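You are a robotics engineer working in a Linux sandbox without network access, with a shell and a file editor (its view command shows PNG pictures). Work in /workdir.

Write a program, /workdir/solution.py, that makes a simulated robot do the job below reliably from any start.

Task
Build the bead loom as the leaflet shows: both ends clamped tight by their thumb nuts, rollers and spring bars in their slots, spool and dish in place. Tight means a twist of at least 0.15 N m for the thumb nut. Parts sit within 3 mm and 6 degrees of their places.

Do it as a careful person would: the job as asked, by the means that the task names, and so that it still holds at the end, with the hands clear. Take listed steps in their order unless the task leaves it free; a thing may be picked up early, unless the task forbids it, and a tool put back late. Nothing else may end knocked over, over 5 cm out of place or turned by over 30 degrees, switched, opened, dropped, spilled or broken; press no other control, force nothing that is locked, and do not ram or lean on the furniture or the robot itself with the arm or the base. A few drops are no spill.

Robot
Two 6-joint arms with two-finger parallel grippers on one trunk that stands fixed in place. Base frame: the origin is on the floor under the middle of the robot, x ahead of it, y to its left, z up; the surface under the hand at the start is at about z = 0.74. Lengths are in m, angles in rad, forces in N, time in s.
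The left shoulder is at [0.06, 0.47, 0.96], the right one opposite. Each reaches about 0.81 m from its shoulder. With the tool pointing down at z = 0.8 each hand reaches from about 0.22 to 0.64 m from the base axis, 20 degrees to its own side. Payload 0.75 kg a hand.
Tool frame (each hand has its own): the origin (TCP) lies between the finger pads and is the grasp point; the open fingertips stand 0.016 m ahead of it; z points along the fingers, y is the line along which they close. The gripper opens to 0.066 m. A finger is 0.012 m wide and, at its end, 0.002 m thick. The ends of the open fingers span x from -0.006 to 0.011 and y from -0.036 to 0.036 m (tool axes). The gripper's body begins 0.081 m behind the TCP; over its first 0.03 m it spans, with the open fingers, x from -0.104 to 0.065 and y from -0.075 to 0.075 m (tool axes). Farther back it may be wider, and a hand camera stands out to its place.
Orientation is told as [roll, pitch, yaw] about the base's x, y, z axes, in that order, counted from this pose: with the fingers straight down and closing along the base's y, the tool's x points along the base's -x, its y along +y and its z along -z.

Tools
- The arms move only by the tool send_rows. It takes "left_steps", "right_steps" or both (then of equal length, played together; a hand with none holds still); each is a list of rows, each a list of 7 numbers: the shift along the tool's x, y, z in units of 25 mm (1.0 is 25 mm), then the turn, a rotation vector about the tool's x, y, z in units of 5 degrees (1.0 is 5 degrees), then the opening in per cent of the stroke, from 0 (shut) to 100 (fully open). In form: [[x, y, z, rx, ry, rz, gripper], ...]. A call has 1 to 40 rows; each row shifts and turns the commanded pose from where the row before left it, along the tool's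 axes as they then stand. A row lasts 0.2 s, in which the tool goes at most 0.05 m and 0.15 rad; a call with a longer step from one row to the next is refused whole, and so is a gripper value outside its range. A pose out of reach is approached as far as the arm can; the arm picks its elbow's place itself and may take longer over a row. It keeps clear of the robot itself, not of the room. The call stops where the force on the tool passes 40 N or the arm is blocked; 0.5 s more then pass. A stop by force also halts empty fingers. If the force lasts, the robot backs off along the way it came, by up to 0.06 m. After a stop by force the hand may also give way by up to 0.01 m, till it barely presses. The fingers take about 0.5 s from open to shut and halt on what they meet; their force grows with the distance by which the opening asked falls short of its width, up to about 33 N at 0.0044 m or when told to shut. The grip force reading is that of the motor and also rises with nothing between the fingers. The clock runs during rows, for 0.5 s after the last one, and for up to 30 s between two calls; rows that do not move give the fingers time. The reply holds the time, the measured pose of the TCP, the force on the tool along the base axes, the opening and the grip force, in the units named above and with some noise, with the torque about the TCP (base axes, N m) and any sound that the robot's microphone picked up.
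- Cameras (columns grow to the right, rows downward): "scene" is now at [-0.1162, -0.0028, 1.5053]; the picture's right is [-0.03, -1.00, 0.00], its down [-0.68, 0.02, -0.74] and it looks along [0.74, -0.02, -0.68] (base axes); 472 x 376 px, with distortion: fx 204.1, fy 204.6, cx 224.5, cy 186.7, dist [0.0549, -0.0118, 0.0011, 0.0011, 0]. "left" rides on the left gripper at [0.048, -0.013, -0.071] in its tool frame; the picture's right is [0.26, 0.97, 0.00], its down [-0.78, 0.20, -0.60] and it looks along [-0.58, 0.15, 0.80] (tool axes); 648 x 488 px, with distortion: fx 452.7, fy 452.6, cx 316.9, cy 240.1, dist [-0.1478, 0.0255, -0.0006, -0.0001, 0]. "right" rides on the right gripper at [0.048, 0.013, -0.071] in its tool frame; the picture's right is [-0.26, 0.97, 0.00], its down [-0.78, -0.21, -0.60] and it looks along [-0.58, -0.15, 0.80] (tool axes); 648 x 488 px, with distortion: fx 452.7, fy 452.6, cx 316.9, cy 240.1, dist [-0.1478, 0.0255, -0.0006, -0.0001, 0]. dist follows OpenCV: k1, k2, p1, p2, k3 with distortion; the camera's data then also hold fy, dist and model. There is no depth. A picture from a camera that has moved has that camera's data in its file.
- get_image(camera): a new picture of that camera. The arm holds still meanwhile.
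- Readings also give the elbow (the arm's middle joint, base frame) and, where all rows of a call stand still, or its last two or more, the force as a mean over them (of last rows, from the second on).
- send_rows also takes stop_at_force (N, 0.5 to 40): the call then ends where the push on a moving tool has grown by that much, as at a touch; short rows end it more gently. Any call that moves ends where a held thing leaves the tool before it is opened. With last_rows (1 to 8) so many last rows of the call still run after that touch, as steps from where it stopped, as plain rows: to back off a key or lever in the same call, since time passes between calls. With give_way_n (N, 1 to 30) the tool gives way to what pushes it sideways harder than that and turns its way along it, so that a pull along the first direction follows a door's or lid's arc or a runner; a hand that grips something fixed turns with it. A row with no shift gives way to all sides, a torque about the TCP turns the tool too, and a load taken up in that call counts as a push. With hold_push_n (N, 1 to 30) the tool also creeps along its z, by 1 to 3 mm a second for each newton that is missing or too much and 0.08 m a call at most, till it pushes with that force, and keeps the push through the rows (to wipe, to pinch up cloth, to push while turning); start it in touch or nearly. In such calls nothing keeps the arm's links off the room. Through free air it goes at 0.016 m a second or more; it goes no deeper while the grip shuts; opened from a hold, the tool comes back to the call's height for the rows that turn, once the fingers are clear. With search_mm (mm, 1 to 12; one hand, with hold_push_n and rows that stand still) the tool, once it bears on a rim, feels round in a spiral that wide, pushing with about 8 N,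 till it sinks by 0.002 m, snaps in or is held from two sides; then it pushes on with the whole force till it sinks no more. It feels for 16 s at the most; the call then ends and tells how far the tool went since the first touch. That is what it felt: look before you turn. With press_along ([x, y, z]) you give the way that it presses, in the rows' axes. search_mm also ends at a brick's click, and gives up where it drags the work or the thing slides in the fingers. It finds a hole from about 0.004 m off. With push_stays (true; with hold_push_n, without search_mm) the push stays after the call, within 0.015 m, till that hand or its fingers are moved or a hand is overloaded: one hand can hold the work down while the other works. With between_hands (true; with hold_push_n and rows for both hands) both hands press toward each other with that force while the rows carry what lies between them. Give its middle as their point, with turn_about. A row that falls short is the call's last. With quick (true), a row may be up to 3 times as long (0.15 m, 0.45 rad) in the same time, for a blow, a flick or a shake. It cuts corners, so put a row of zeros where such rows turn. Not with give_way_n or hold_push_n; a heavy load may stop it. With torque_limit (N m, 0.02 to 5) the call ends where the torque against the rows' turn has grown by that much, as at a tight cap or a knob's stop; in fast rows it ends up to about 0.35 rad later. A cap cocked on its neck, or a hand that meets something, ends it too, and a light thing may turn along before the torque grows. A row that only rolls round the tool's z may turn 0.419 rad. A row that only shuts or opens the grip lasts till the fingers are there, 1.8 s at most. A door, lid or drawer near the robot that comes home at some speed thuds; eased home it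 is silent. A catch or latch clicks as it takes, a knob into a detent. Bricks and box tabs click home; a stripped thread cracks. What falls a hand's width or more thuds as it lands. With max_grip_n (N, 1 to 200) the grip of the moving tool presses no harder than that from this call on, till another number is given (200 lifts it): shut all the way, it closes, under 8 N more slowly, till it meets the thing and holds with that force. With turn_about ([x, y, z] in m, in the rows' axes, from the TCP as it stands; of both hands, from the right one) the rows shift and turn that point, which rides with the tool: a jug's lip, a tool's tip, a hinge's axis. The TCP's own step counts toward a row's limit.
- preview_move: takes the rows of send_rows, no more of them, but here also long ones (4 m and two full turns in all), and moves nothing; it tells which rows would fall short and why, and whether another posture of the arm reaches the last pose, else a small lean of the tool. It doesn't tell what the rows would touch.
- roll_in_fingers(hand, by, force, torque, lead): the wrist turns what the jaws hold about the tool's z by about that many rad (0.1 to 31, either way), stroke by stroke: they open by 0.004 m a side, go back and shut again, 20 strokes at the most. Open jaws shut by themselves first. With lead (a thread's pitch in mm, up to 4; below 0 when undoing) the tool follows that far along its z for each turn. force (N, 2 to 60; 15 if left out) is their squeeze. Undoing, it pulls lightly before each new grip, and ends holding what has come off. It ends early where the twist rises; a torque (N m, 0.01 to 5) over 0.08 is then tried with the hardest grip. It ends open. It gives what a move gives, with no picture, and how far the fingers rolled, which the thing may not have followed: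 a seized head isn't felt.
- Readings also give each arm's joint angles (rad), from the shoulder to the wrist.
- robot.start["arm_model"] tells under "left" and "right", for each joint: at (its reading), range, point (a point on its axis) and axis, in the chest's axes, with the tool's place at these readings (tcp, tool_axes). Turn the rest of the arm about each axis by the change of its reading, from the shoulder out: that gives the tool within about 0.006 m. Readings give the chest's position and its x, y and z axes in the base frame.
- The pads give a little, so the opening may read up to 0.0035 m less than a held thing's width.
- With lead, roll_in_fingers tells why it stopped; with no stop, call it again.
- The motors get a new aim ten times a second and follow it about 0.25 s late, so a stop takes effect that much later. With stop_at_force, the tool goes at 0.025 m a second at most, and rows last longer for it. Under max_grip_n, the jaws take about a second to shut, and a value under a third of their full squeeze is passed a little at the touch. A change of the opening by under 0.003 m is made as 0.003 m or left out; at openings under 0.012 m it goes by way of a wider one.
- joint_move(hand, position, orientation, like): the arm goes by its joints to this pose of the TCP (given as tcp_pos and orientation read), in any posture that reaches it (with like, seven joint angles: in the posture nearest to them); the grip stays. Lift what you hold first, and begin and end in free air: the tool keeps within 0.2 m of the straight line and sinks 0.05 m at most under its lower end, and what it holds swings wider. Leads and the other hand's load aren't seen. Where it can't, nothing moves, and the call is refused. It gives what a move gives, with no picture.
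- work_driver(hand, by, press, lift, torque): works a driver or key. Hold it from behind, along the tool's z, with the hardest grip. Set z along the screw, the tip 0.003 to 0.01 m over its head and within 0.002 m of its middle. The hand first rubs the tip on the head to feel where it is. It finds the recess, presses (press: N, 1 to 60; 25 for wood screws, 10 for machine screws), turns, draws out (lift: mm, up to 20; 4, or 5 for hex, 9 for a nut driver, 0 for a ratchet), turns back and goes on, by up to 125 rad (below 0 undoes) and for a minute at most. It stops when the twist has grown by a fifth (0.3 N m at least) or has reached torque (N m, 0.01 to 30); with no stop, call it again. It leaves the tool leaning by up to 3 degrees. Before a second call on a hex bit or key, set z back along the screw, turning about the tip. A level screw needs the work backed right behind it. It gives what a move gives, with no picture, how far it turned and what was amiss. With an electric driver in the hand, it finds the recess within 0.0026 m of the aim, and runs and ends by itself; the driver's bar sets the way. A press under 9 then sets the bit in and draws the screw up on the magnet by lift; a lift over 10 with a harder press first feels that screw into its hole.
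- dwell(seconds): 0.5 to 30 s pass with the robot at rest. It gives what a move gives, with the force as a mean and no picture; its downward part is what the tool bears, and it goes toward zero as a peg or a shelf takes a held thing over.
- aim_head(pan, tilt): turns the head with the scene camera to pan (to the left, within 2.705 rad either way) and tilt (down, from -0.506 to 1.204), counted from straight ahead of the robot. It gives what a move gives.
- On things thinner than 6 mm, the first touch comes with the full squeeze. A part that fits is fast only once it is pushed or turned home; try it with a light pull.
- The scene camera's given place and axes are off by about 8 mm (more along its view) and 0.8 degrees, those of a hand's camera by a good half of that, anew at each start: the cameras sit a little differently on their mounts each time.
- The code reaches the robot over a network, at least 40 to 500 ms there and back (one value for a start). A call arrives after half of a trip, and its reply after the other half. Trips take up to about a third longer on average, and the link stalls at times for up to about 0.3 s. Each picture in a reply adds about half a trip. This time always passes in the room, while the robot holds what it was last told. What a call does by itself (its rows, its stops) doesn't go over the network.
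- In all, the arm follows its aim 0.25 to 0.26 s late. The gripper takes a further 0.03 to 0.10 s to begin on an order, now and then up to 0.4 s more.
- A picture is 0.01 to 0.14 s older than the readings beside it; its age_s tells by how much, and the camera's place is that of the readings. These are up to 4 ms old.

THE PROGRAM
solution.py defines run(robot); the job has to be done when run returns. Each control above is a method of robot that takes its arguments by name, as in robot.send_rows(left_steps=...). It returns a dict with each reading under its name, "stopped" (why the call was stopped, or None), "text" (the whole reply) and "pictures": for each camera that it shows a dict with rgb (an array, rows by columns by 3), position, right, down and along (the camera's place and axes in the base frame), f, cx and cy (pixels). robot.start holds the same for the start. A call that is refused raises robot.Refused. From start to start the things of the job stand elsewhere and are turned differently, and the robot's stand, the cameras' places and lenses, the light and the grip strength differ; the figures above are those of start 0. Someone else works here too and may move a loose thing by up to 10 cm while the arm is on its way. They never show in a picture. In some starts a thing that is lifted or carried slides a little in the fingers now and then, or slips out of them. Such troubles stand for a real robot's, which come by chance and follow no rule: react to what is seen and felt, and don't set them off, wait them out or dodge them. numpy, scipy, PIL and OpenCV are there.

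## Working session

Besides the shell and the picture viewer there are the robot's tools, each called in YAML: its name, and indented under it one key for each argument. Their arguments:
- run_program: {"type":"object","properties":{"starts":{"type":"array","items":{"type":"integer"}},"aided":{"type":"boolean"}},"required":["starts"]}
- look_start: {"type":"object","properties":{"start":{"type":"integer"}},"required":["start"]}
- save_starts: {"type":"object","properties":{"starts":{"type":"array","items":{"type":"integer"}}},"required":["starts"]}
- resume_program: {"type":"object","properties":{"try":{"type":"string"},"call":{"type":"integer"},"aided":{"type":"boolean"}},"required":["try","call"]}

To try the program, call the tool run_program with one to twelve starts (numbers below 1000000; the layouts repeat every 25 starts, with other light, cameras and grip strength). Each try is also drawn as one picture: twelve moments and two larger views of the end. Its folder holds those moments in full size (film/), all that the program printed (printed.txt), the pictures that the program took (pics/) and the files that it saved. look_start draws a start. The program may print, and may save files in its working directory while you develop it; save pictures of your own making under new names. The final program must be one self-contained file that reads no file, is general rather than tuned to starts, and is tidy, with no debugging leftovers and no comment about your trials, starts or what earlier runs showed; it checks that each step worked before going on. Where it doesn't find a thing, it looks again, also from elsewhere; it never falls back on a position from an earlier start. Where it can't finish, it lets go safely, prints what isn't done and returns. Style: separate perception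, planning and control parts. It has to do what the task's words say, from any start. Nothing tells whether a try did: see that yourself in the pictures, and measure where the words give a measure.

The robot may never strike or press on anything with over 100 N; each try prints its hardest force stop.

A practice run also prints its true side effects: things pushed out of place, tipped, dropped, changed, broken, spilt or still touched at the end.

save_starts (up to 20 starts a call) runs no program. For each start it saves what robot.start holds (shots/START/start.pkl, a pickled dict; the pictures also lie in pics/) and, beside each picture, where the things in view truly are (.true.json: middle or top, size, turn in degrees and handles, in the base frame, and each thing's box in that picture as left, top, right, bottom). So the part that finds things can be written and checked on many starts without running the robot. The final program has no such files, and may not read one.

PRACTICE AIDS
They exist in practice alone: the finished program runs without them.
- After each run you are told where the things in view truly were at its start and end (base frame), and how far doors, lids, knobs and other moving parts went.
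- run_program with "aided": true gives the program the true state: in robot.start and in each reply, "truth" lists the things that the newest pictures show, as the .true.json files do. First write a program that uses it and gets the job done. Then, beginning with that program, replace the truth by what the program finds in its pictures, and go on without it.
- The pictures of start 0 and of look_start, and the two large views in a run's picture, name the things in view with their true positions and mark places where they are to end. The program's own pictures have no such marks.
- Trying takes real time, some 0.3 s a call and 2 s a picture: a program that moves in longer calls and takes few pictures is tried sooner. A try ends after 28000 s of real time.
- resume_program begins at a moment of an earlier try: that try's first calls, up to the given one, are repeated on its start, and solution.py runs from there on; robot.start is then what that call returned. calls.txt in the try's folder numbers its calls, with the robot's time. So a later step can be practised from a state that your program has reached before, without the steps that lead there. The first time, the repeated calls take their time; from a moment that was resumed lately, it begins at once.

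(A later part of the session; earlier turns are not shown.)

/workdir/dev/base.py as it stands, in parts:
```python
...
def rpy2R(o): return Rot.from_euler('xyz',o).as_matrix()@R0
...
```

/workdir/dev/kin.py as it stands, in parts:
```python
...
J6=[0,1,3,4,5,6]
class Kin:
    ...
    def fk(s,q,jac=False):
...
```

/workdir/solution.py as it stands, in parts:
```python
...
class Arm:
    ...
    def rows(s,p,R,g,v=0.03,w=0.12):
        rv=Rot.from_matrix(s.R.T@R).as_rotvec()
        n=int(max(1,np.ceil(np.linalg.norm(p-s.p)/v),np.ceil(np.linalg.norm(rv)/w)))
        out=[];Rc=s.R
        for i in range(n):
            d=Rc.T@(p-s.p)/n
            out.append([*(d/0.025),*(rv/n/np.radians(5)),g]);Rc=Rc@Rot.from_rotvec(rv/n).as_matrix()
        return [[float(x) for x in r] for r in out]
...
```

View /tmp/m.png

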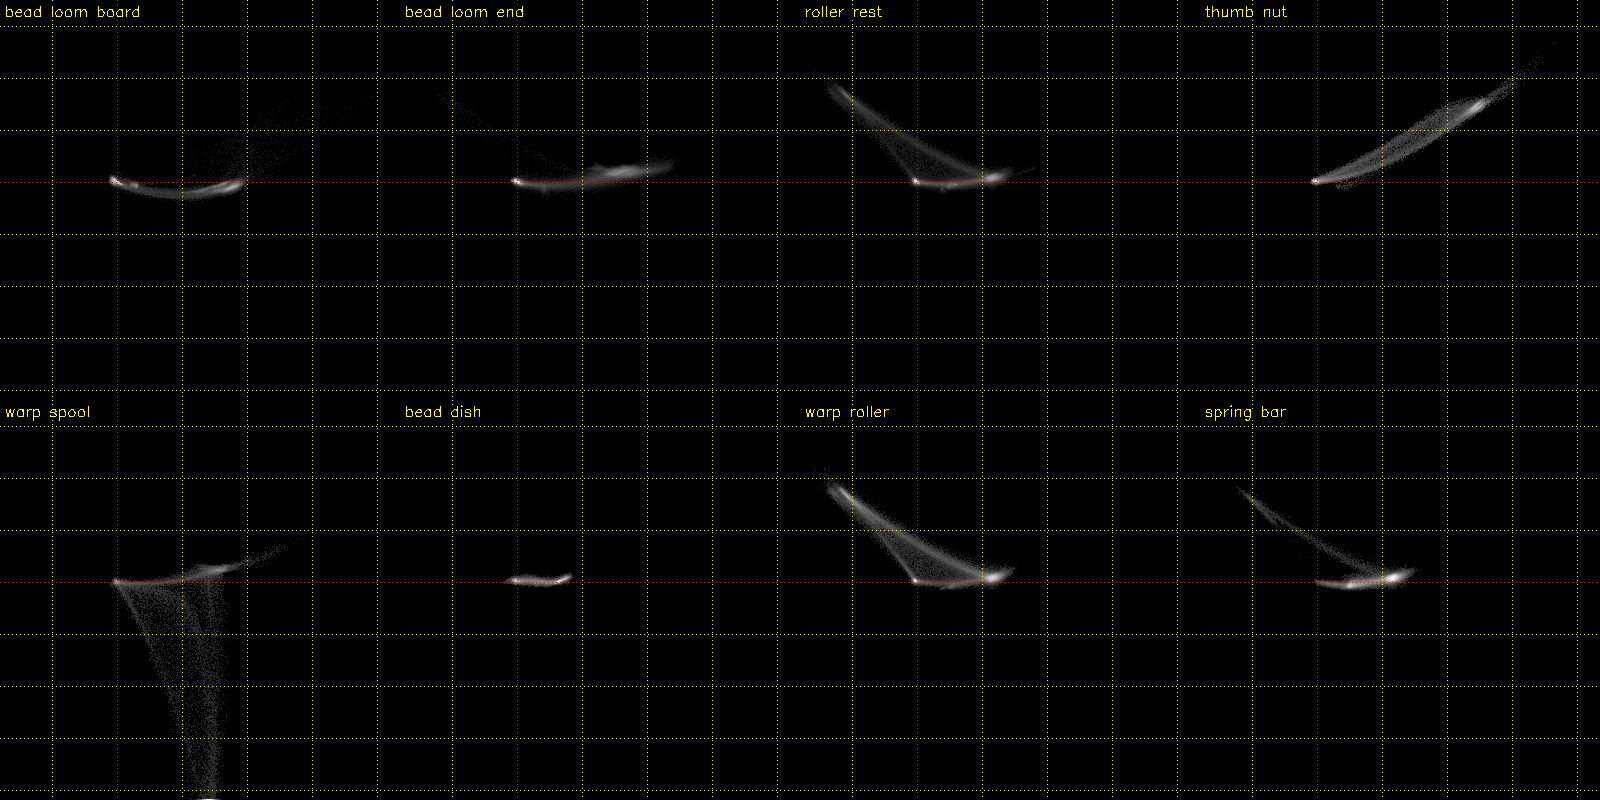

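View /tmp/m2.png

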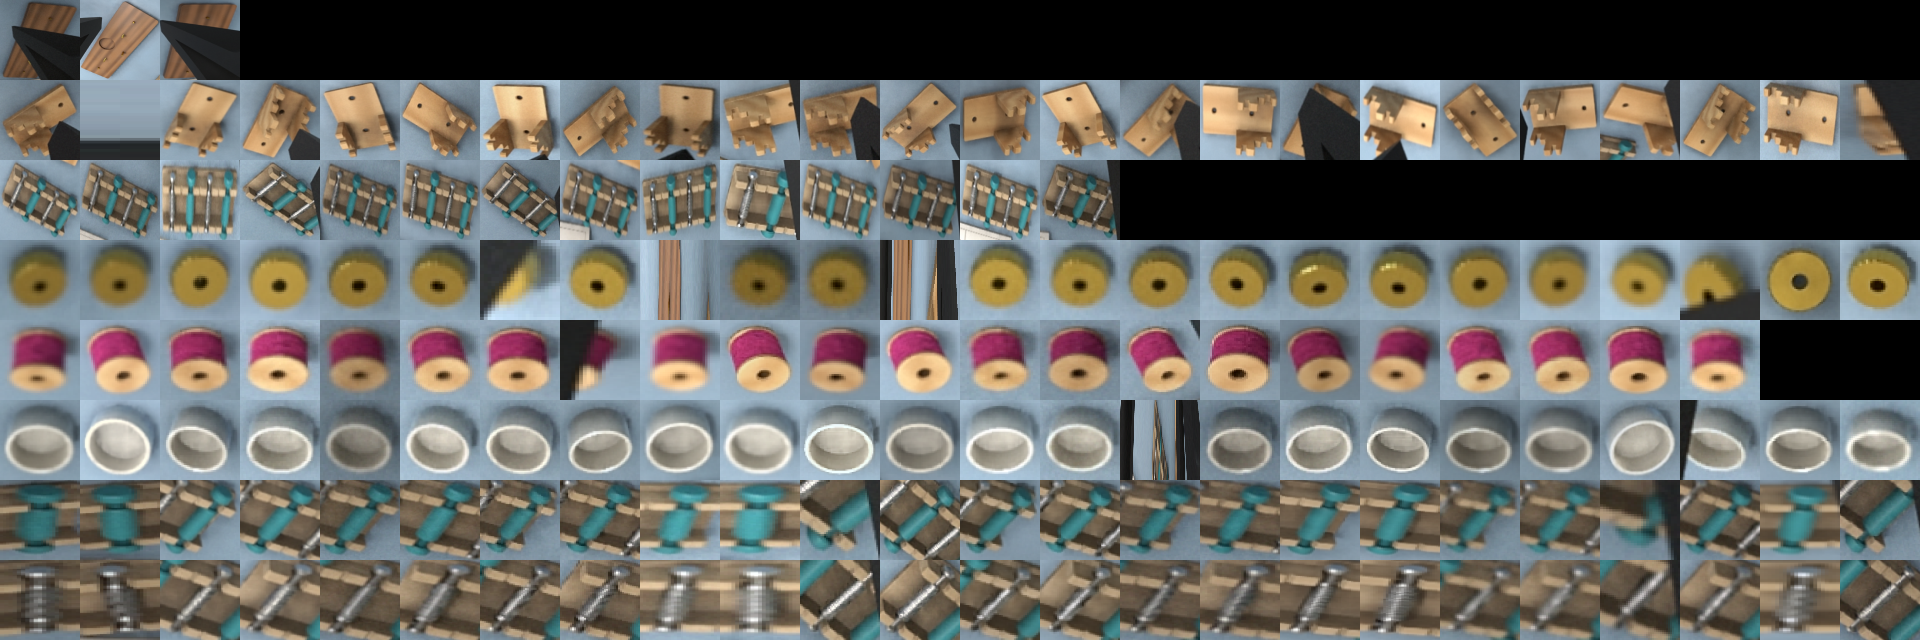

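```bash
cd /workdir; cat > /tmp/a.py <<'E'
import sys;sys.path.insert(0,'dev')
import pickle,numpy as np
from base import *
np.set_printoptions(precision=4,suppress=True,linewidth=170)
for s in (0,7):
  d=pickle.load(open(f'shots/{s}/start.pkl','rb'))
  print([k for k in d])
  for h in('left','right'):
    m=d['arm_model'][h];P=np.array(m['point']);print(h,np.linalg.norm(np.diff(np.vstack([P,m['tcp']]),axis=0),axis=1),P[:2].ravel(),np.array(m['range']).ravel(),d['chest position'])
print(np.c_[m['at'],m['point'],m['axis']],d['pictures']['left']['position'],d['pictures']['left']['right'])
m,log=pickle.load(open('runs/007_start9/log.pkl','rb'))
def ik(p,R,S,L1=.3059,L2=.3,L3=.2002):
    w=p-R[:,2]*L3-S;az=np.arctan2(w[1],w[0]);r=np.hypot(*w[:2]);D=np.linalg.norm(w)
    el=np.arccos((D*D-L1*L1-L2*L2)/2/L1/L2);sh=np.arctan2(r,w[2])-np.arctan2(L2*np.sin(el),L1+L2*np.cos(el))
    W=Rot.from_euler('ZY',[az,sh+el]).as_matrix().T@R
    return np.r_[az,sh,el,Rot.from_matrix(W).as_euler('ZYZ')]
for l in log[10::3]:
    h=l['h'];r=l['read'];print(h,ik(np.array(r[h+'_tcp_pos']),rpy2R(r[h+'_orientation']),np.array([.06,.47 if h=='left' else -.47,.96])),r[h+'_joint angles'])
E
python3 /tmp/a.py; sed -n 1,30p dev/e3.py
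```

```text
['stopped', 'text', 't', 'left_tcp_pos', 'left_orientation', 'left_ft_force', 'left_moment', 'left_gripper_width', 'left_gripper_force', 'left_joint angles', 'left_elbow', 'right_tcp_pos', 'right_orientation', 'right_ft_force', 'right_moment', 'right_gripper_width', 'right_gripper_force', 'right_joint angles', 'right_elbow', 'chest position', 'chest axes', 'head pan, tilt', 'pictures', 'arm_model']
left [0.048  0.     0.3059 0.1999 0.1    0.1047 0.095 ] [ 0.06   0.47  -0.048  0.06   0.47   0.   ] [-3.0543  3.0543 -1.8151  1.2217  0.      0.      0.0349  3.1067 -3.0543  3.0543 -1.8326  2.1991 -3.0543  3.0543] [0.0, 0.0001, 0.96]
right [0.048  0.     0.3058 0.2    0.1    0.1047 0.095 ] [ 0.06  -0.47  -0.048  0.06  -0.47   0.   ] [-3.0543  3.0543 -1.8151  1.2217  0.      0.      0.0349  3.1067 -3.0543  3.0543 -1.8326  2.1991 -3.0543  3.0543] [0.0, 0.0001, 0.96]
['stopped', 'text', 't', 'left_tcp_pos', 'left_orientation', 'left_ft_force', 'left_moment', 'left_gripper_width', 'left_gripper_force', 'left_joint angles', 'left_elbow', 'right_tcp_pos', 'right_orientation', 'right_ft_force', 'right_moment', 'right_gripper_width', 'right_gripper_force', 'right_joint angles', 'right_elbow', 'chest position', 'chest axes', 'head pan, tilt', 'pictures', 'arm_model']
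left [0.048  0.     0.3058 0.2    0.1    0.1048 0.095 ] [ 0.06   0.47  -0.048  0.06   0.47   0.   ] [-3.0543  3.0543 -1.8151  1.2217  0.      0.      0.0349  3.1067 -3.0543  3.0543 -1.8326  2.1991 -3.0543  3.0543] [-0.0001, 0.0, 0.9602]
right [0.048  0.     0.3058 0.2001 0.1    0.1047 0.095 ] [ 0.06  -0.47  -0.048  0.06  -0.47   0.   ] [-3.0543  3.0543 -1.8151  1.2217  0.      0.      0.0349  3.1067 -3.0543  3.0543 -1.8326  2.1991 -3.0543  3.0543] [-0.0001, 0.0, 0.9602]
[[ 0.8854  0.06   -0.47   -0.048   0.      0.      1.    ]
 [ 0.1668  0.06   -0.47    0.     -0.7742  0.633   0.    ]
 [ 0.      0.06   -0.47    0.      0.      0.      0.    ]
 [ 1.4416  0.1287 -0.386   0.2859 -0.7742  0.633   0.    ]
 [ 0.0002  0.2552 -0.2312  0.2784  0.6325  0.7736 -0.0377]
 [ 1.5495  0.3185 -0.1539  0.2746 -0.7742  0.633   0.0002]
 [ 0.8802  0.3174 -0.1552  0.1699 -0.0105 -0.0126 -0.9999]] [0.2684 0.1447 1.1266] [-0.2519  0.9676  0.0158]
left [-0.9327  0.4798  1.4335 -0.0017  1.2231 -0.0771] [0.932, 0.284, 0.0, 1.63, 0.002, 1.222, 0.075]
left [-0.9709  0.2588  2.0174  0.0785  0.5208 -0.1705] [0.97, 0.065, 0.0, 2.211, -0.075, 0.524, 0.166]
left [-0.8335  0.7252  0.9836 -0.3673  1.7683 -0.8384] [0.834, 0.529, 0.0, 1.183, 0.368, 1.766, 0.838]
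left [-0.2808  0.9739  1.0235 -0.016   1.1739 -0.0196] [0.281, 0.778, 0.0, 1.22, 0.016, 1.175, 0.019]
left [-0.4431  0.7049  1.5027  0.2256  0.7147 -0.7449] [0.443, 0.51, 0.0, 1.698, -0.225, 0.714, 0.745]
right [ 1.0527  0.5047  1.6632 -0.0427  0.643   0.1086] [1.052, 0.311, 0.0, 1.859, -0.044, 0.642, 0.11]
right [ 0.4546  0.6811  1.6166 -0.0651  0.7831  0.6574] [0.456, 0.487, 0.0, 1.812, -0.065, 0.784, 0.656]
right [ 0.3635  0.7886  1.3804 -0.0556  0.9125  0.6333] [0.363, 0.593, 0.0, 1.576, -0.056, 0.911, 0.632]
right [ 0.811   0.9098  1.1704 -0.4217  0.9098  1.2425] [0.81, 0.714, 0.0, 1.368, -0.421, 0.908, 1.241]
def run(robot):
    h='left';a=Arm(robot,h);k=Kin(robot.start['arm_model'][h]);log=[]
    Arm(robot,'right').go([0.3,-0.4,1.05])
    r=robot.preview_move(left_steps=[[0,0,0,0,0,0,100]]);print(r)
    r=robot.preview_move(left_steps=[[-20,0,0,0,0,0,100]]);print(r)
    p=np.array([0.37,0.15,0.88]);R=rpy2R([0,0,0])
    r=robot.joint_move(hand=h,position=list(p),orientation=[0,0,0]);print(r['text'])
    a.p=p;a.R=R;a.r=r
    q0,_=k.ik(p,R,np.array(r[h+'_joint angles'])[J6])
    def goq(q,tag,pic=False,**kw):
        p,R=k.fk(q);rows=a.rows(p,R,100,0.02,0.1)
        a.r=robot.send_rows(left_steps=rows+[[0,0,0,0,0,0,100]]*(2 if pic else 0));a.p=p;a.R=R
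        e=dict(tag=tag,q=q.copy(),read={x:v for x,v in a.r.items() if x not in('pictures',)})
        if pic: e['pic']=robot.get_image(camera=h)['pictures'][h]
        log.append(e)
    goq(q0,'0',True)
    for j in range(6):
        step=[0.004,0.005,0.005,0.015,0.012,0.015][j]
        seq=list(range(1,7))+list(range(5,-7,-1))+list(range(-5,1))
        for i,n in enumerate(seq):
            q=q0.copy();q[j]+=n*step;goq(q,f'j{j}',i in(5,11,17,23))
    r=robot.dwell(seconds=2);print(r['text'])
    rng=np.random.default_rng(1);n=0;q=q0
    while n<26:
        t=np.array([0.478,0.11+rng.uniform(-.06,.12),0.76]);d=rng.uniform(.2,.3)
        R=rpy2R([rng.normal(0,.12),rng.normal(0,.15),rng.uniform(-2.6,1.2)])
        p=t-R@(np.array([.048,-.013,-.071])+d*np.array([-.58,.15,.8]))
        q2,ok=k.ik(p,R,q0)
        if not ok or p[2]<0.845 or q2[2]<0.4 or abs(q2[5]-q[5])>2.5 or p[0]>0.57: continue
        q=q2;goq(q,'rand',True);n+=1
```

```bash
cd /workdir; mkdir -p src; cat > src/1_geometry.py <<'E'
"""Builds the bead loom with two arms and their hand cameras.

The file has five parts: geometry, models of the things, perception, planning and control.
Poses are 4 x 4 matrices in metres; the drawings of the parts are in millimetres.
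"""
import itertools

import cv2
import numpy as np
from scipy.spatial import ConvexHull
from scipy.spatial.transform import Rotation

# ---------------------------------------------------------------------------------------------
# Geometry
# ---------------------------------------------------------------------------------------------

MM = 1e-3
DEG = np.pi / 180
X, Y, Z = np.eye(3)
HANDS = ("left", "right")
TABLE = 0.74
TOOL_DOWN = np.diag([-1.0, 1.0, -1.0])


def pose(rotation=None, place=(0, 0, 0)):
    result = np.eye(4)
    if rotation is not None:
        result[:3, :3] = rotation
    result[:3, 3] = place
    return result


def shift(x, y, z):
    return pose(None, (x, y, z))


def turn(vector):
    return cv2.Rodrigues(np.array(vector, float))[0]


def spin(vector):
    return pose(turn(vector))


def turn_vector(rotation):
    return Rotation.from_matrix(rotation[:3, :3]).as_rotvec()


def level(x, y, z, yaw=0.0):
    return pose(turn(yaw * Z), (x, y, z))


def inverse(frame):
    return pose(frame[:3, :3].T, -frame[:3, :3].T @ frame[:3, 3])


def carry(frame, points):
    return np.asarray(points, float) @ frame[:3, :3].T + frame[:3, 3]


def nudge(frame, step):
    """The frame shifted by step[:3] and turned about its own origin by step[3:], in outer axes."""
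    return pose(turn(step[3:]) @ frame[:3, :3], frame[:3, 3] + step[:3])


def offset(start, end):
    """The step that nudges start onto end."""
    return np.r_[end[:3, 3] - start[:3, 3], turn_vector(end[:3, :3] @ start[:3, :3].T)]


def raised(frame, height):
    return shift(0, 0, height) @ frame


def unit(vectors):
    return vectors / (np.linalg.norm(vectors, axis=-1, keepdims=True) + 1e-12)


def wrap(angle):
    return (angle + np.pi) % (2 * np.pi) - np.pi


def yaw_of(frame):
    return np.arctan2(frame[1, 0], frame[0, 0])


def distance(first, second):
    """Horizontal distance between two frames."""
    return np.linalg.norm(first[:2, 3] - second[:2, 3])


class Kinematics:
    """One arm: waist, shoulder, elbow, forearm roll, wrist pitch and wrist roll."""

    UPPER, FORE, WRIST = 0.3059, 0.3, 0.1997
    LOW = np.array([-2.9, -0.6, 0.0, -1.3, 0.0, -3.05])
    HIGH = np.array([2.9, 1.41, 2.9, 1.3, 2.19, 3.05])

    def __init__(self, hand):
        self.shoulder = np.array([0.06, 0.47 if hand == "left" else -0.47, 0.96])

    def chain(self, joints):
        """The tool's pose, and each joint's axis and place."""
        rotation, place = np.eye(3), self.shoulder
        axes, places = [], []
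        lengths = (0, self.UPPER, self.FORE, 0, self.WRIST, 0)
        for angle, axis, length in zip(joints, (Z, Y, Y, Z, Y, Z), lengths):
            axes.append(rotation @ axis)
            places.append(place)
            rotation = rotation @ turn(angle * axis)
            place = place + length * rotation[:, 2]
        return pose(rotation, place), np.array(axes), np.array(places)

    def forward(self, joints):
        return self.chain(joints)[0]

    def jacobian(self, joints, point=None):
        tool, axes, places = self.chain(joints)
        point = tool[:3, 3] if point is None else point
        return np.vstack([np.cross(axes, point - places).T, axes.T])

    def solve(self, tools):
        """Joint angles for one tool pose or many; the elbow is straight where they are out of reach."""
        along, side = tools[..., :3, 2], tools[..., :3, 1]
        wrist = tools[..., :3, 3] - self.WRIST * along - self.shoulder
        waist = np.arctan2(wrist[..., 1], wrist[..., 0])
        cosine = ((wrist ** 2).sum(-1) - self.UPPER ** 2 - self.FORE ** 2) / (2 * self.UPPER * self.FORE)
        elbow = np.arccos(np.clip(cosine, -1, 1))
        shoulder = (np.arctan2(np.hypot(wrist[..., 0], wrist[..., 1]), wrist[..., 2])
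                    - np.arctan2(self.FORE * np.sin(elbow), self.UPPER + self.FORE * np.cos(elbow)))
        slope = shoulder + elbow
        across = np.stack([-np.sin(waist), np.cos(waist), 0 * waist], -1)
        forearm = np.stack([np.cos(waist) * np.sin(slope), np.sin(waist) * np.sin(slope), np.cos(slope)], -1)
        hinge = unit(np.cross(forearm, along))
        twist = np.arctan2((np.cross(across, hinge) * forearm).sum(-1), (across * hinge).sum(-1))
        pitch = np.arccos(np.clip((forearm * along).sum(-1), -1, 1))
        roll = np.arctan2((np.cross(hinge, side) * along).sum(-1), (hinge * side).sum(-1))
        return np.stack([waist, shoulder, elbow, twist, pitch, roll], -1)
E
cat > dev/e5.py <<'E'
import pickle
def reading(r,h): return pose(Rotation.from_euler('xyz',r[h+'_orientation']).as_matrix()@TOOL_DOWN,r[h+'_tcp_pos'])
class A:
    def __init__(s,robot,h,log):
        s.robot=robot;s.h=h;s.k=Kinematics(h);s.log=log
        s.cmd=pose(TOOL_DOWN,[.35,.3 if h=='left' else -.3,.95])
        s.r=robot.joint_move(hand=h,position=list(s.cmd[:3,3]),orientation=[0,0,0])
        s.q=s.k.solve(reading(s.r,h));s.qc=s.k.solve(s.cmd);s.mid=np.array([0,-.015,-.01,0,0,0]);s.half=np.array([3,13,6,3.5,3.5,3.5])*1e-3
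    def send(s,qc,tag,goal,still=0,v=.03):
        T=s.k.forward(qc);o=offset(s.cmd,T);n=int(max(1,np.ceil(np.linalg.norm(o[:3])/v),np.ceil(np.abs(qc-s.qc).max()/.09)));rows=[]
        for i in range(1,n+1):
            T=s.k.forward(s.qc+(qc-s.qc)*i/n);d=inverse(s.cmd)@T;rows.append([*map(float,d[:3,3]/.025),*map(float,turn_vector(d)/(5*DEG)),100]);s.cmd=T
        rows+=[[0]*6+[100]]*still
        for i in range(0,len(rows),40): s.r=s.robot.send_rows(**{s.h+'_steps':rows[i:i+40]})
        q=s.k.solve(reading(s.r,s.h));mv=q-s.q;lag=qc-q
        m=np.abs(mv)>.0015;s.mid=np.where(m,lag-np.sign(mv)*s.half,np.clip(s.mid,lag-s.half,lag+s.half))
        s.q=q;s.qc=qc;s.log.append((s.h,tag,s.r['t'],qc,q,goal,s.r[s.h+'_ft_force']))
    def step(s,goal,tag,**kw):
        e=goal-s.q;s.send(np.where(np.abs(e)>.0006,goal+s.mid+np.sign(e)*s.half,s.qc),tag,goal,**kw)
def run(robot):
    log=[];rng=np.random.default_rng(0)
    for h in HANDS:
        a=A(robot,h,log);sg=1 if h=='left' else -1
        for n in range(6):
            while 1:
                T=level(rng.uniform(.3,.55),sg*rng.uniform(-.1,.3),.9)@spin([0,0,-sg*.9])@spin([0,-rng.choice([0,.3,.5]),0])@pose(TOOL_DOWN)@spin([0,0,rng.uniform(-1.5,1.5)])
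                q=a.k.solve(T)
                if q[2]>.35 and a.k.solve(raised(T,.05))[2]>.2: break
            a.step(a.k.solve(raised(T,.04)),'far')
            for i in range(5): a.step(q,'set',v=.012)
            for i in range(1,7): a.step(a.k.solve(raised(T,-.002*i)),'down')
            for i in range(2): a.send(a.qc,'rest',a.log[-1][5],still=3)
        a.step(a.k.solve(pose(TOOL_DOWN,[.35,sg*.4,.95])),'far')
    pickle.dump(log,open('log.pkl','wb'))
E
cat src/1_geometry.py dev/e5.py > solution.py
```

```text
(no output)
```

run_program:
  starts: [3,4]

```text
start 3: the program ran to its end; ended at 237 s after 172 calls; force stops 0; side effects: none; picture: runs/008_start3/film.png
truly, at the start (base frame, m): bead loom board middle [0.467, 0.02, 0.763], turned 28.0 degrees; bead loom end middle [0.406, 0.262, 0.771], turned 76.0 degrees; warp roller middle [0.623, 0.341, 0.756], turned -99.0 degrees; spring bar middle [0.618, 0.304, 0.755], turned -99.0 degrees; bead loom end middle [0.364, -0.212, 0.771], turned -53.0 degrees; warp roller middle [0.612, 0.266, 0.756], turned -99.0 degrees; spring bar middle [0.606, 0.229, 0.755], turned -99.0 degrees; bead dish middle [0.737, -0.216, 0.751], turned 179.0 degrees; warp spool middle [0.685, -0.156, 0.757], turned 172.0 degrees; thumb nut middle [0.473, -0.201, 0.747], turned 145.0 degrees; thumb nut middle [0.54, -0.196, 0.747], turned -143.0 degrees; loom peg middle [0.469, -0.788, 0.776], turned -90.0 degrees; loom peg middle [0.469, -0.832, 0.776], turned -90.0 degrees; loom peg middle [0.513, -0.788, 0.776], turned -90.0 degrees; loom peg middle [0.513, -0.832, 0.776], turned -90.0 degrees; loom peg middle [0.557, -0.788, 0.776], turned -90.0 degrees
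truly, at the end (base frame, m): bead loom board middle [0.467, 0.02, 0.763], turned 28.0 degrees; bead loom end middle [0.406, 0.262, 0.771], turned 76.0 degrees; warp roller middle [0.623, 0.341, 0.756], turned -99.0 degrees; spring bar middle [0.618, 0.304, 0.755], turned -99.0 degrees; bead loom end middle [0.364, -0.212, 0.771], turned -53.0 degrees; warp roller middle [0.612, 0.266, 0.756], turned -99.0 degrees; spring bar middle [0.606, 0.229, 0.755], turned -99.0 degrees; bead dish middle [0.737, -0.216, 0.751], turned 179.0 degrees; warp spool middle [0.685, -0.156, 0.757], turned 172.0 degrees; thumb nut middle [0.473, -0.201, 0.747], turned 145.0 degrees; thumb nut middle [0.54, -0.196, 0.747], turned -143.0 degrees; roller rest middle [0.614, 0.284, 0.752], turned -99.0 degrees; loom peg middle [0.469, -0.788, 0.776], turned -90.0 degrees

start 4: the program ran to its end; ended at 211 s after 172 calls; force stops 0; side effects: none; picture: runs/008_start4/film.png
truly, at the start (base frame, m): bead loom board middle [0.478, 0.11, 0.763], turned 91.0 degrees; bead loom end middle [0.346, 0.377, 0.771], turned 3.0 degrees; warp roller middle [0.63, 0.406, 0.756], turned -78.0 degrees; spring bar middle [0.638, 0.369, 0.755], turned -78.0 degrees; bead loom end middle [0.415, -0.258, 0.771], turned -20.0 degrees; warp roller middle [0.646, 0.332, 0.756], turned -78.0 degrees; spring bar middle [0.654, 0.294, 0.755], turned -78.0 degrees; bead dish middle [0.649, -0.2, 0.751], turned -82.0 degrees; warp spool middle [0.549, -0.137, 0.757], turned -74.0 degrees; thumb nut middle [0.577, 0.066, 0.747], turned -142.0 degrees; thumb nut middle [0.513, -0.217, 0.747], turned 148.0 degrees; roller rest middle [0.642, 0.35, 0.752], turned -78.0 degrees
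truly, at the end (base frame, m): bead loom board middle [0.478, 0.11, 0.763], turned 91.0 degrees; bead loom end middle [0.346, 0.377, 0.771], turned 3.0 degrees; warp roller middle [0.63, 0.406, 0.756], turned -78.0 degrees; spring bar middle [0.638, 0.369, 0.755], turned -78.0 degrees; bead loom end middle [0.415, -0.258, 0.771], turned -20.0 degrees; warp roller middle [0.646, 0.332, 0.756], turned -78.0 degrees; spring bar middle [0.654, 0.294, 0.755], turned -78.0 degrees; bead dish middle [0.649, -0.2, 0.751], turned -82.0 degrees; warp spool middle [0.549, -0.137, 0.757], turned -74.0 degrees; thumb nut middle [0.577, 0.066, 0.747], turned -142.0 degrees; thumb nut middle [0.513, -0.217, 0.747], turned 148.0 degrees; loom peg middle [0.469, -0.688, 0.776], turned -90.0 degrees; roller rest middle [0.642, 0.35, 0.752], turned -78.0 degrees; loom peg middle [0.513, -0.688, 0.776], turned -90.0 degrees; loom peg middle [0.469, -0.732, 0.776], turned -90.0 degrees; loom peg middle [0.513, -0.732, 0.776], turned -90.0 degrees
```

```bash
cd /workdir; cat > /tmp/a.py <<'E'
import sys,pickle
exec(open('src/1_geometry.py').read())
np.set_printoptions(precision=1,suppress=True,linewidth=190,formatter={'float':lambda x:'%5.1f'%x})
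for s in (3,4):
    log=pickle.load(open(f'runs/008_start{s}/log.pkl','rb'));E=[]
    for i,(h,tag,t,qc,q,g,f) in enumerate(log):
        k=Kinematics(h);e=offset(k.forward(g),k.forward(q))[:3]*1e3;e=turn(-q[0]*Z)@e;E.append(e)
        if s==3 and i<28: print(tag[:4].ljust(4),'%.1f'%t,'lag',(qc-q)*1e3,'err',(q-g)*1e3,'mm',e)
    E=np.array([E[o+14*n:o+14*n+14] for o in(0,85) for n in range(6)])
    print(np.sqrt((E**2).mean(0)).T)
    if s==3:
        for o in (0,85):
          for n in range(6):
            h,tag,t,qc,q,g,f=log[o+14*n+11];print(q*100,(qc-q)*1e3,np.array(f))
E
python3 /tmp/a.py
```

```text
far  5.3 lag [  1.6  -5.1 -20.0   0.8  12.0   5.1] err [  1.4   3.1   4.0  -4.3  -8.5  -1.6] mm [  0.6  -0.2  -2.7]
set  6.9 lag [ -2.5  -7.1   1.7   2.6  -7.6  -0.5] err [ -1.9   2.0  -9.7   5.2  12.6   5.7] mm [  0.2   0.1   1.8]
set  7.9 lag [  5.1 -31.6  -5.7  -6.6  -0.9  -3.4] err [ -1.6  -1.5   7.4   2.2  -6.7  -4.2] mm [ -0.7  -0.3  -1.4]
set  8.8 lag [  4.3  -4.0 -21.6  -2.9   9.0   5.6] err [  0.8  -1.6   3.8  -3.7  -2.9  -2.0] mm [ -0.4  -0.3  -0.3]
set  9.7 lag [ -4.4  -5.8 -15.4   5.6   3.2   4.4] err [  2.6   1.8  -6.1  -1.5   5.8   1.2] mm [  0.5   1.0   0.9]
set  10.6 lag [ -2.9 -34.4   1.5   3.3  -8.1  -3.5] err [ -7.5   2.7  -4.9   2.2   4.3   0.9] mm [  0.4  -3.2   0.1]
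down 11.5 lag [  2.1 -33.4   0.9  -3.7  -8.1  -1.6] err [  1.0  -0.6   0.6  -0.0  -0.0  -1.9] mm [ -0.1   0.5   0.1]
down 12.5 lag [ -1.5  -5.9  -6.3  -2.9   2.9   5.5] err [ -2.4  -2.5   7.1  -0.8 -11.0  -0.1] mm [  0.3  -1.3  -0.8]
down 13.5 lag [  2.1  -5.1 -15.4   5.6   4.1  -0.8] err [  2.4  -0.8  -2.9  -2.2   5.8   6.2] mm [ -0.3   0.8   1.2]
down 14.5 lag [ -3.1  -3.3  -6.5   4.1   1.2  -8.6] err [ -0.8  -1.8   3.1   1.5  -4.1   0.8] mm [  0.0  -0.1   0.0]
down 15.5 lag [  3.5  -3.2  -7.5  -2.9   2.0  -3.1] err [ -0.6  -0.1   1.0  -0.0  -0.8  -5.5] mm [ -0.1  -0.3  -0.2]
down 16.4 lag [  3.3  -3.5  -4.6  -2.2  -1.7   3.9] err [ -0.4   0.3  -1.9  -0.7   3.7  -0.0] mm [ -0.2  -0.3   0.4]
rest 17.9 lag [  2.9  -4.0  -5.2  -1.4  -1.3   3.3] err [  0.0   0.8  -1.3  -1.5   3.4   0.6] mm [ -0.3  -0.3  -0.0]
rest 19.5 lag [  3.0  -4.5  -5.3  -2.9  -2.1   3.9] err [ -0.1   1.3  -1.2   0.0   4.1   0.0] mm [ -0.6  -0.0  -0.3]
far  21.4 lag [ -0.7 -34.2 -16.9   0.0  -8.5  -0.5] err [ -1.8   4.7   0.3  -3.0   6.4   4.4] mm [ -1.4  -1.6  -3.0]
set  23.1 lag [  1.8  -1.4  -9.2   0.9   0.7  -1.0] err [  3.5  -6.8   4.3  -0.9  -9.2   0.5] mm [  1.0   1.9   2.8]
set  24.1 lag [ -3.6  -2.8 -23.7   1.7   7.5   1.9] err [ -0.6   1.4   2.5   6.2   0.2  -2.4] mm [ -0.9   0.7  -1.7]
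set  25.3 lag [  1.2 -32.2 -15.5   0.5   0.5   1.7] err [  1.2   3.4  -8.3  -5.7   7.2   7.3] mm [  0.8  -0.3   0.6]
set  26.2 lag [ -2.3 -35.2  -6.8   3.6  -0.9  -8.7] err [ -2.5 -23.0   3.3   3.9  -5.6   3.4] mm [  1.3  -0.7  11.8]
set  27.4 lag [  3.6  -3.1 -22.5  -3.3   9.7   1.1] err [  0.1  -6.1   3.7  -0.2  -3.5  -9.8] mm [ -0.0   0.1   2.3]
down 28.3 lag [  2.6  -3.8 -19.6  -1.0  -1.4   2.1] err [  1.1   0.7  -2.3  -2.1   4.1   6.0] mm [ -0.1   0.2   0.2]
down 29.2 lag [ -2.8  -3.8 -11.3   3.7   2.1  -3.0] err [  0.3  -0.0   3.8   2.3 -10.5  -1.9] mm [  0.9   0.7  -0.7]
down 30.2 lag [ -2.5  -5.1 -19.0  -4.6   4.8   0.6] err [  0.1   1.3  -4.4   1.4   4.2   3.4] mm [  0.4   0.2   0.5]
down 31.1 lag [ -3.6  -4.7  -4.6   1.9  -0.9  -8.5] err [  1.1  -0.4  -2.4  -6.5  -1.2   2.1] mm [  1.0  -0.4   1.2]
down 32.0 lag [ -2.8  -8.6  -1.3   2.0  -2.9  -2.1] err [ -0.8   3.9  -3.3   6.9   2.0  -6.4] mm [  0.3   0.7  -1.2]
down 33.0 lag [  5.1 -33.8  -2.9  -8.5  -5.0   7.9] err [ -1.9  -0.7   1.6   3.5   2.1  -3.1] mm [ -0.9  -0.5  -0.3]
rest 34.5 lag [  4.1 -32.3  -4.2  -7.0  -4.9   6.4] err [ -0.9  -2.3   2.9   2.0   2.0  -1.5] mm [ -1.1  -0.2   0.1]
rest 36.0 lag [  4.0 -32.3  -3.5  -7.0  -5.6   6.3] err [ -0.8  -2.2   2.2   2.0   2.7  -1.4] mm [ -1.0  -0.1   0.3]
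[[  1.3   1.7   0.6   0.9   1.2   0.9   1.5   1.1   0.5   0.9   0.7   0.8   0.9   0.9]
 [  1.2   1.1   0.6   1.2   0.5   1.1   0.5   0.7   0.6   0.7   0.6   0.6   0.5   0.6]
 [  3.0   2.0   1.3   1.6   3.9   1.7   1.5   4.3   2.3   1.0   1.1   0.8   0.8   1.0]]
[-43.3  73.6 117.0  -0.1 123.8  78.7] [  3.3  -3.5  -4.6  -2.2  -1.7   3.9] [ -0.7  -0.3   2.4]
[-67.3  75.9 116.3  -8.0  93.2 121.4] [  5.1 -33.8  -2.9  -8.5  -5.0   7.9] [ 10.2  -8.2  -1.4]
[-69.8   4.9 226.3 -28.0  35.4 -96.5] [ -5.3   0.3  -7.6  17.7  -0.5 -19.0] [ -0.3   1.3   3.5]
[-90.4  54.9 157.5  -0.2  51.6 -141.5] [  4.5  -5.9 -11.8  -6.4  -5.0   3.8] [ -4.7   6.2  -0.1]
[-82.5  33.4 183.8  -3.7  66.9  45.0] [  1.9  -7.4   3.4  -2.9  -6.2  -1.8] [  0.7  -0.6   4.4]
[-39.6  26.9 193.0 -22.8  69.4 210.6] [  2.0  -3.3 -15.8  -0.9   7.5  -2.1] [ -5.3   2.2   0.0]
[ 58.9  57.0 153.8  27.5  56.7 -84.1] [ -3.0  -5.7   2.2  10.5  -3.5  -6.1] [  1.0   0.8   4.0]
[ 77.2  22.3 205.1  15.3  37.1 -17.7] [  2.9  -1.3   0.8  -4.9  -2.8   5.3] [  1.9   0.1   4.1]
[ 86.3  49.7 166.0   3.4  48.8 123.8] [ -4.9  -6.8   1.9  15.5  -8.0 -13.2] [  0.3   1.2   3.7]
[ 78.0  45.0 173.3  11.4  45.8 -74.9] [  2.4  -1.7  -5.5   1.1   0.3   2.1] [  1.7   0.4   4.2]
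[ 83.0  76.2 121.0   5.9  67.0 106.5] [  3.1  -5.9  -2.8  -1.2  -1.3  -1.9] [  0.8   1.8   3.6]
[ 81.3  41.8 172.4   4.0  69.9 -136.6] [ -4.1  -4.5  -5.1   7.1   1.1  -5.4] [  1.7   1.9   3.0]
[[  1.2   1.2   1.0   0.7   0.8   1.4   0.9   0.9   1.0   1.2   0.7   1.2   1.1   1.1]
 [  1.8   1.3   0.7   0.9   0.9   0.7   0.6   0.6   0.7   0.7   0.8   1.2   1.2   1.2]
 [  3.4   2.0   1.7   2.2   1.4   2.4   1.3   3.1   2.3   1.2   0.7   3.8   3.8   3.8]]
```

```bash
cd /workdir; cat > /tmp/a.py <<'E'
import sys,pickle
exec(open('src/1_geometry.py').read())
sys.path.insert(0,'dev');from kin import *
np.set_printoptions(precision=1,suppress=True,linewidth=190,formatter={'float':lambda x:'%5.1f'%x})
def reading(r,h): return pose(Rotation.from_euler('xyz',r[h+'_orientation']).as_matrix()@TOOL_DOWN,r[h+'_tcp_pos'])
m,log=pickle.load(open('runs/006_start4/log.pkl','rb'));k=Kinematics('left');K=Kin(m['left'])
q0=None
for l in log[:1]+log[25:73]+log[97:109]:
    r=l['read'];qj=np.array(r['left_joint angles'])[J6]*[-1,1,1,-1,1,-1]+[0,.1974,-.1974,0,0,0];T=reading(r,'left');qi=k.solve(T);qc=k.solve(pose(*K.fk(l['q'])[::-1]))
    if q0 is None: q0=qc
    print(l['tag'],(qc-q0)*1e3,(qj-q0)*1e3,(qi-qj)*1e3,offset(k.forward(qj),T)[:3]*1e3)
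E
python3 /tmp/a.py
```

```text
0 [  0.0   0.0   0.0   0.0   0.0   0.0] [  0.3   5.1   0.9   0.0   2.4   5.3] [ -0.3  -1.4   2.6   1.5  -1.1  -0.9] [ -0.3   0.5  -0.1]
j1 [  0.0   5.0   0.0  -0.0   0.0   0.0] [  2.3  12.1   5.9   2.0  -2.6  -1.7] [  0.6  -2.6   2.6   0.1  -0.5  -0.3] [ -0.2   0.6   0.5]
j1 [  0.0  10.0  -0.0  -0.0   0.0   0.0] [  2.3  15.1   5.9   0.0  -2.6  -1.7] [  0.2  -2.3   3.8   1.2  -1.5  -2.3] [ -0.3   0.8  -0.0]
j1 [  0.0  15.0  -0.0  -0.0   0.0   0.0] [  2.3  26.1   2.9   0.0   6.4   2.3] [  0.2  -2.5   1.1   0.3  -0.7  -0.6] [  0.1   0.1   0.8]
j1 [  0.0  20.0   0.0  -0.0   0.0   0.0] [  2.3  31.1   2.9   2.0   4.4   0.3] [ -0.1  -2.8   2.6   0.5  -1.4  -0.9] [ -0.2   0.3   0.5]
j1 [  0.0  25.0  -0.0  -0.0   0.0   0.0] [  2.3  31.1   4.9   2.0  -0.6  -1.7] [  0.4  -1.8   1.9  -1.8  -2.2   0.6] [ -0.1  -0.1   0.3]
j1 [  0.0  30.0  -0.0  -0.0   0.0   0.0] [  2.3  33.1   5.9  -2.0  -2.6  -1.7] [ -0.4  -3.6   3.5   1.3  -2.4  -0.8] [ -0.2   0.3   0.7]
j1 [  0.0  25.0  -0.0  -0.0   0.0   0.0] [  2.3  33.1   5.9  -2.0  -0.6  -1.7] [ -0.1  -2.0   2.8   0.4  -1.8   0.0] [ -0.2   0.3   0.1]
j1 [  0.0  20.0   0.0  -0.0   0.0   0.0] [  2.3  33.1   4.9  -2.0   2.4   3.3] [  0.2  -1.3   1.3  -0.2   0.6   0.6] [ -0.3   0.3   0.3]
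j1 [  0.0  15.0  -0.0  -0.0   0.0   0.0] [  2.3  33.1   2.9  -2.0   4.4   5.3] [ -0.6  -0.6   1.3   1.3   1.3  -2.8] [ -0.5   0.4  -0.1]
j1 [  0.0  10.0  -0.0  -0.0   0.0   0.0] [  2.3  33.1   2.9  -2.0   4.4   3.3] [  0.0  -1.0   2.0  -0.2  -0.4   0.4] [ -0.4   0.3  -0.1]
j1 [  0.0   5.0   0.0  -0.0   0.0   0.0] [  2.3  33.1   2.9  -2.0   6.4   3.3] [ -0.6  -0.4   1.4   1.3  -1.0  -0.8] [ -0.2   0.2  -0.2]
j1 [  0.0   0.0   0.0   0.0   0.0   0.0] [  2.3  29.1   4.9   0.0   2.4   2.3] [ -0.3  -1.1  -0.1   1.0   0.1  -2.4] [  0.1  -0.0   0.5]
j1 [ -0.0  -5.0   0.0   0.0   0.0  -0.0] [  2.3  28.1   4.9   0.0   6.4   0.3] [ -0.6  -0.3  -0.3   0.9  -0.6  -0.6] [  0.1  -0.2   0.2]
j1 [ -0.0 -10.0   0.0   0.0   0.0  -0.0] [  2.3  22.1   4.9   0.0   1.4   0.3] [ -0.3  -2.2   1.7   0.3  -1.8  -1.2] [ -0.1  -0.0   0.5]
j1 [ -0.0 -15.0   0.0   0.0   0.0  -0.0] [  2.3  21.1   4.9   0.0   1.4   0.3] [ -0.8  -1.5  -0.1   0.3   0.3   0.2] [ -0.1  -0.3   0.7]
j1 [ -0.0 -20.0   0.0   0.0   0.0  -0.0] [  2.3  15.1   2.9   0.0   6.4   0.3] [ -0.5  -0.9   2.8   0.3  -0.1   0.5] [ -0.7   0.5  -0.3]
j1 [ -0.0 -25.0   0.0   0.0   0.0  -0.0] [  2.3  10.1   4.9   0.0  -0.6   0.3] [ -0.7  -1.1   1.1   0.5  -0.9  -0.9] [ -0.2  -0.1   0.2]
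j1 [ -0.0 -30.0  -0.0   0.0   0.0  -0.0] [  2.3   3.1   2.9   0.0   6.4   0.3] [ -0.8  -1.6   0.2  -0.2  -1.1  -0.7] [ -0.1  -0.5   0.7]
j1 [ -0.0 -25.0   0.0   0.0   0.0  -0.0] [  2.3   1.1   2.9   0.0   2.4   0.3] [ -1.0  -0.6  -0.1   0.7   0.6  -1.3] [ -0.3  -0.2   0.3]
j1 [ -0.0 -20.0   0.0   0.0   0.0  -0.0] [  2.3   1.1   2.9   0.0   2.4   0.3] [ -0.8  -0.8   0.2   0.7   0.5  -1.1] [ -0.3  -0.1   0.3]
j1 [ -0.0 -15.0   0.0   0.0   0.0  -0.0] [  2.3   1.1   2.9   0.0   1.4   0.3] [ -1.0  -1.8   2.0   0.7  -2.0  -1.3] [ -0.3  -0.2   0.3]
j1 [ -0.0 -10.0   0.0   0.0   0.0  -0.0] [  2.3   1.1   4.9   0.0   1.4   0.3] [ -0.2  -1.6   0.7  -0.9  -1.6   0.2] [ -0.0  -0.3   0.5]
j1 [ -0.0  -5.0   0.0   0.0   0.0  -0.0] [  2.3   1.1   4.9   2.0  -0.6  -1.7] [ -0.7  -1.6   2.3   0.3  -1.0  -1.7] [ -0.5   0.1   0.1]
j1 [  0.0   0.0   0.0   0.0   0.0   0.0] [  2.3   7.1   4.9   0.0  -0.6  -1.7] [ -1.3  -2.5   1.5  -0.2  -0.6  -2.2] [ -0.6  -0.3   0.7]
j2 [ -0.0   0.0   5.0  -0.0   0.0   0.0] [  2.3   7.1   5.9   0.0   2.4   0.3] [ -1.0  -2.8   3.4   0.5  -1.1  -3.2] [ -0.7   0.2   0.3]
j2 [ -0.0   0.0  10.0  -0.0   0.0   0.0] [  2.3  10.1   5.9   0.0   4.4   0.3] [ -0.7  -2.2   2.3  -0.4  -0.7  -0.4] [ -0.6   0.1   0.4]
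j2 [ -0.0   0.0  15.0  -0.0   0.0   0.0] [  2.3  10.1  21.9   0.0  -2.6  -1.7] [ -1.7  -1.7   1.1   1.0  -0.4  -0.9] [ -0.5  -0.3   0.5]
j2 [ -0.0   0.0  20.0  -0.0   0.0   0.0] [  0.3  10.1  23.9  -2.0  -2.6  -3.7] [  0.7  -2.1   1.9   1.3  -1.5   0.2] [  0.3   0.5   0.4]
j2 [ -0.0   0.0  25.0  -0.0   0.0   0.0] [  0.3  10.1  26.9  -2.0  -2.6  -3.7] [  0.3  -2.6   2.5   2.1  -2.5  -0.5] [  0.3   0.4   0.5]
j2 [ -0.0   0.0  30.0  -0.0   0.0   0.0] [  0.3  10.1  30.9  -2.0   1.4   0.3] [  0.3  -2.5   2.6   1.2  -3.0  -1.0] [  0.2   0.3   0.4]
j2 [ -0.0   0.0  25.0  -0.0   0.0   0.0] [  0.3  10.1  30.9   0.0   1.4  -1.7] [ -0.6  -1.9   2.0   0.7  -1.6  -2.5] [ -0.3   0.0   0.3]
j2 [ -0.0   0.0  20.0  -0.0   0.0   0.0] [  0.3  10.1  30.9   0.0   1.4  -1.7] [ -1.0  -1.7   2.1   0.6  -1.8  -2.8] [ -0.4  -0.1   0.2]
j2 [ -0.0   0.0  15.0  -0.0   0.0   0.0] [  0.3  10.1  21.9   0.0   6.4  -1.7] [ -0.9  -2.0   2.9   0.7  -1.1  -2.9] [ -0.6   0.2   0.1]
j2 [ -0.0   0.0  10.0  -0.0   0.0   0.0] [  0.3  10.1  21.9   0.0  -0.6  -1.7] [ -0.8  -1.3   0.8   0.9   0.2  -1.9] [ -0.3   0.0   0.4]
j2 [ -0.0   0.0   5.0  -0.0   0.0   0.0] [  0.3  10.1  14.9   0.0  -0.6  -1.7] [ -1.1  -1.4   3.7   1.0  -1.2  -3.4] [ -0.8   0.4  -0.4]
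j2 [  0.0   0.0   0.0   0.0   0.0   0.0] [  0.3  10.1   4.9   0.0   7.4  -1.7] [ -0.5  -1.0   2.1  -0.5  -0.9  -2.2] [ -0.5   0.1  -0.1]
j2 [  0.0  -0.0  -5.0   0.0  -0.0  -0.0] [  0.3  10.1   4.9   0.0   1.4  -1.7] [ -1.7  -0.5   1.9   0.4  -1.6  -3.8] [ -0.7  -0.2  -0.3]
j2 [  0.0  -0.0 -10.0   0.0  -0.0  -0.0] [  0.3  10.1   4.9   0.0   1.4  -1.7] [ -1.3  -0.7   1.8  -0.4  -2.0  -3.1] [ -0.6  -0.3  -0.2]
j2 [  0.0  -0.0 -15.0   0.0  -0.0  -0.0] [  0.3  10.1  -6.1   0.0   4.4  -1.7] [ -1.2  -1.0   3.6   1.4  -2.5  -2.7] [ -0.6   0.3  -0.5]
j2 [  0.0  -0.0 -20.0   0.0  -0.0  -0.0] [  0.3  12.1 -11.1   0.0   4.4  -1.7] [ -1.9  -2.5   1.9   2.3  -1.2  -4.9] [ -0.5  -0.2   0.6]
j2 [  0.0  -0.0 -25.0   0.0  -0.0  -0.0] [  0.3  12.1 -15.1   0.0   1.4  -1.7] [ -0.8  -2.1   1.5   0.1  -0.6  -2.8] [ -0.4  -0.1   0.5]
j2 [  0.0  -0.0 -30.0   0.0  -0.0  -0.0] [  0.3  12.1 -20.1   0.0   1.4  -1.7] [ -1.1  -1.1  -0.3   0.2   0.9  -3.1] [ -0.3  -0.3   0.6]
j2 [  0.0  -0.0 -25.0   0.0  -0.0  -0.0] [  0.3  12.1 -21.1   0.0   1.4  -1.7] [ -1.1  -1.3   0.6   0.2   1.2  -3.1] [ -0.6  -0.1   0.4]
j2 [  0.0  -0.0 -20.0   0.0  -0.0  -0.0] [  0.3  12.1 -20.1   2.0   1.4  -1.7] [ -0.9  -1.9   1.7  -0.3  -1.7  -1.7] [ -0.4  -0.3   0.4]
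j2 [  0.0  -0.0 -15.0   0.0  -0.0  -0.0] [  0.3  12.1 -15.1  -2.0   1.4  -1.7] [ -1.4  -2.4   3.4   2.1  -2.3  -1.5] [ -0.5   0.2   0.1]
j2 [  0.0  -0.0 -10.0   0.0  -0.0  -0.0] [  0.3  12.1  -6.1   0.0   1.4  -1.7] [ -1.2  -2.1   2.2   0.7  -2.5  -1.4] [ -0.3  -0.2   0.4]
j2 [  0.0  -0.0  -5.0   0.0  -0.0  -0.0] [  0.3  12.1  -2.1   2.0   1.4  -1.7] [ -1.0  -1.9   1.1   0.1   0.0  -1.9] [ -0.4  -0.1   0.5]
j2 [  0.0   0.0   0.0   0.0   0.0   0.0] [  0.3  12.1   0.9  -2.0   2.4  -1.7] [ -0.9  -3.2   3.8   1.7  -1.8  -0.7] [ -0.5   0.4   0.4]
j4 [  0.0  -0.0  -0.0  -0.0  12.0   0.0] [ -3.7  12.1   7.9   2.0   6.4  -4.7] [  1.2  -1.8   2.1   1.3  -0.4  -1.1] [  0.2   0.9   0.3]
j4 [  0.0  -0.0  -0.0  -0.0  24.0   0.0] [ -3.7  12.1   7.9   0.0  14.4  -4.7] [  1.2  -1.5   1.4  -0.1   1.8  -0.4] [ -0.1   0.9   0.3]
j4 [  0.0  -0.0  -0.0  -0.0  36.0   0.0] [ -3.7  12.1   7.9  -2.0  32.4  -4.7] [  1.6  -1.9   2.2   0.8  -0.4  -0.2] [  0.3   0.9   0.3]
j4 [  0.0  -0.0  -0.0  -0.0  48.0   0.0] [ -3.7  12.1   7.9  -3.0  42.4  -4.7] [  0.5  -1.8   1.7   1.4  -0.1  -1.8] [  0.1   0.6   0.3]
j4 [  0.0  -0.0  -0.0  -0.0  60.0   0.1] [ -3.7  12.1   7.9  -2.0  62.4  -3.7] [  1.1  -2.0   1.7   0.1  -0.1  -0.4] [  0.1   0.6   0.5]
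j4 [  0.0  -0.0  -0.0  -0.0  72.0   0.1] [ -3.7  12.1   7.9   0.0  69.4  -3.7] [  1.3  -2.0   1.2  -0.4  -1.0   0.4] [  0.3   0.4   0.5]
j4 [  0.0  -0.0  -0.0  -0.0  60.0   0.1] [ -3.7  12.1   7.9   0.0  60.4  -3.7] [  0.5  -2.2   1.4   1.1  -0.4  -2.4] [  0.2   0.4   0.6]
j4 [  0.0  -0.0  -0.0  -0.0  48.0   0.0] [ -3.7  12.1   7.9   0.0  53.4  -3.7] [  1.3  -2.2   2.0  -0.8  -3.2  -0.2] [  0.4   0.2   0.4]
j4 [  0.0  -0.0  -0.0  -0.0  36.0   0.0] [ -3.7  12.1   5.9   0.0  46.4  -3.7] [  0.9  -3.7   5.8   0.1  -4.2  -1.2] [ -0.2   0.8   0.1]
j4 [  0.0  -0.0  -0.0  -0.0  24.0   0.0] [ -3.7  12.1   5.9  -2.0  28.4  -3.7] [  0.8  -1.6   2.8   0.9  -0.9  -0.2] [ -0.1   0.8  -0.0]
j4 [  0.0  -0.0  -0.0  -0.0  12.0   0.0] [ -3.7  12.1   5.9  -2.0  18.4  -3.7] [  0.6  -1.6   3.2   1.2  -1.3  -0.7] [ -0.1   0.8  -0.1]
j4 [  0.0   0.0   0.0   0.0   0.0   0.0] [ -3.7  12.1   5.9  -2.0   4.4  -3.7] [  1.4  -0.3   0.7  -0.1   1.2   0.5] [  0.1   0.7  -0.1]
```

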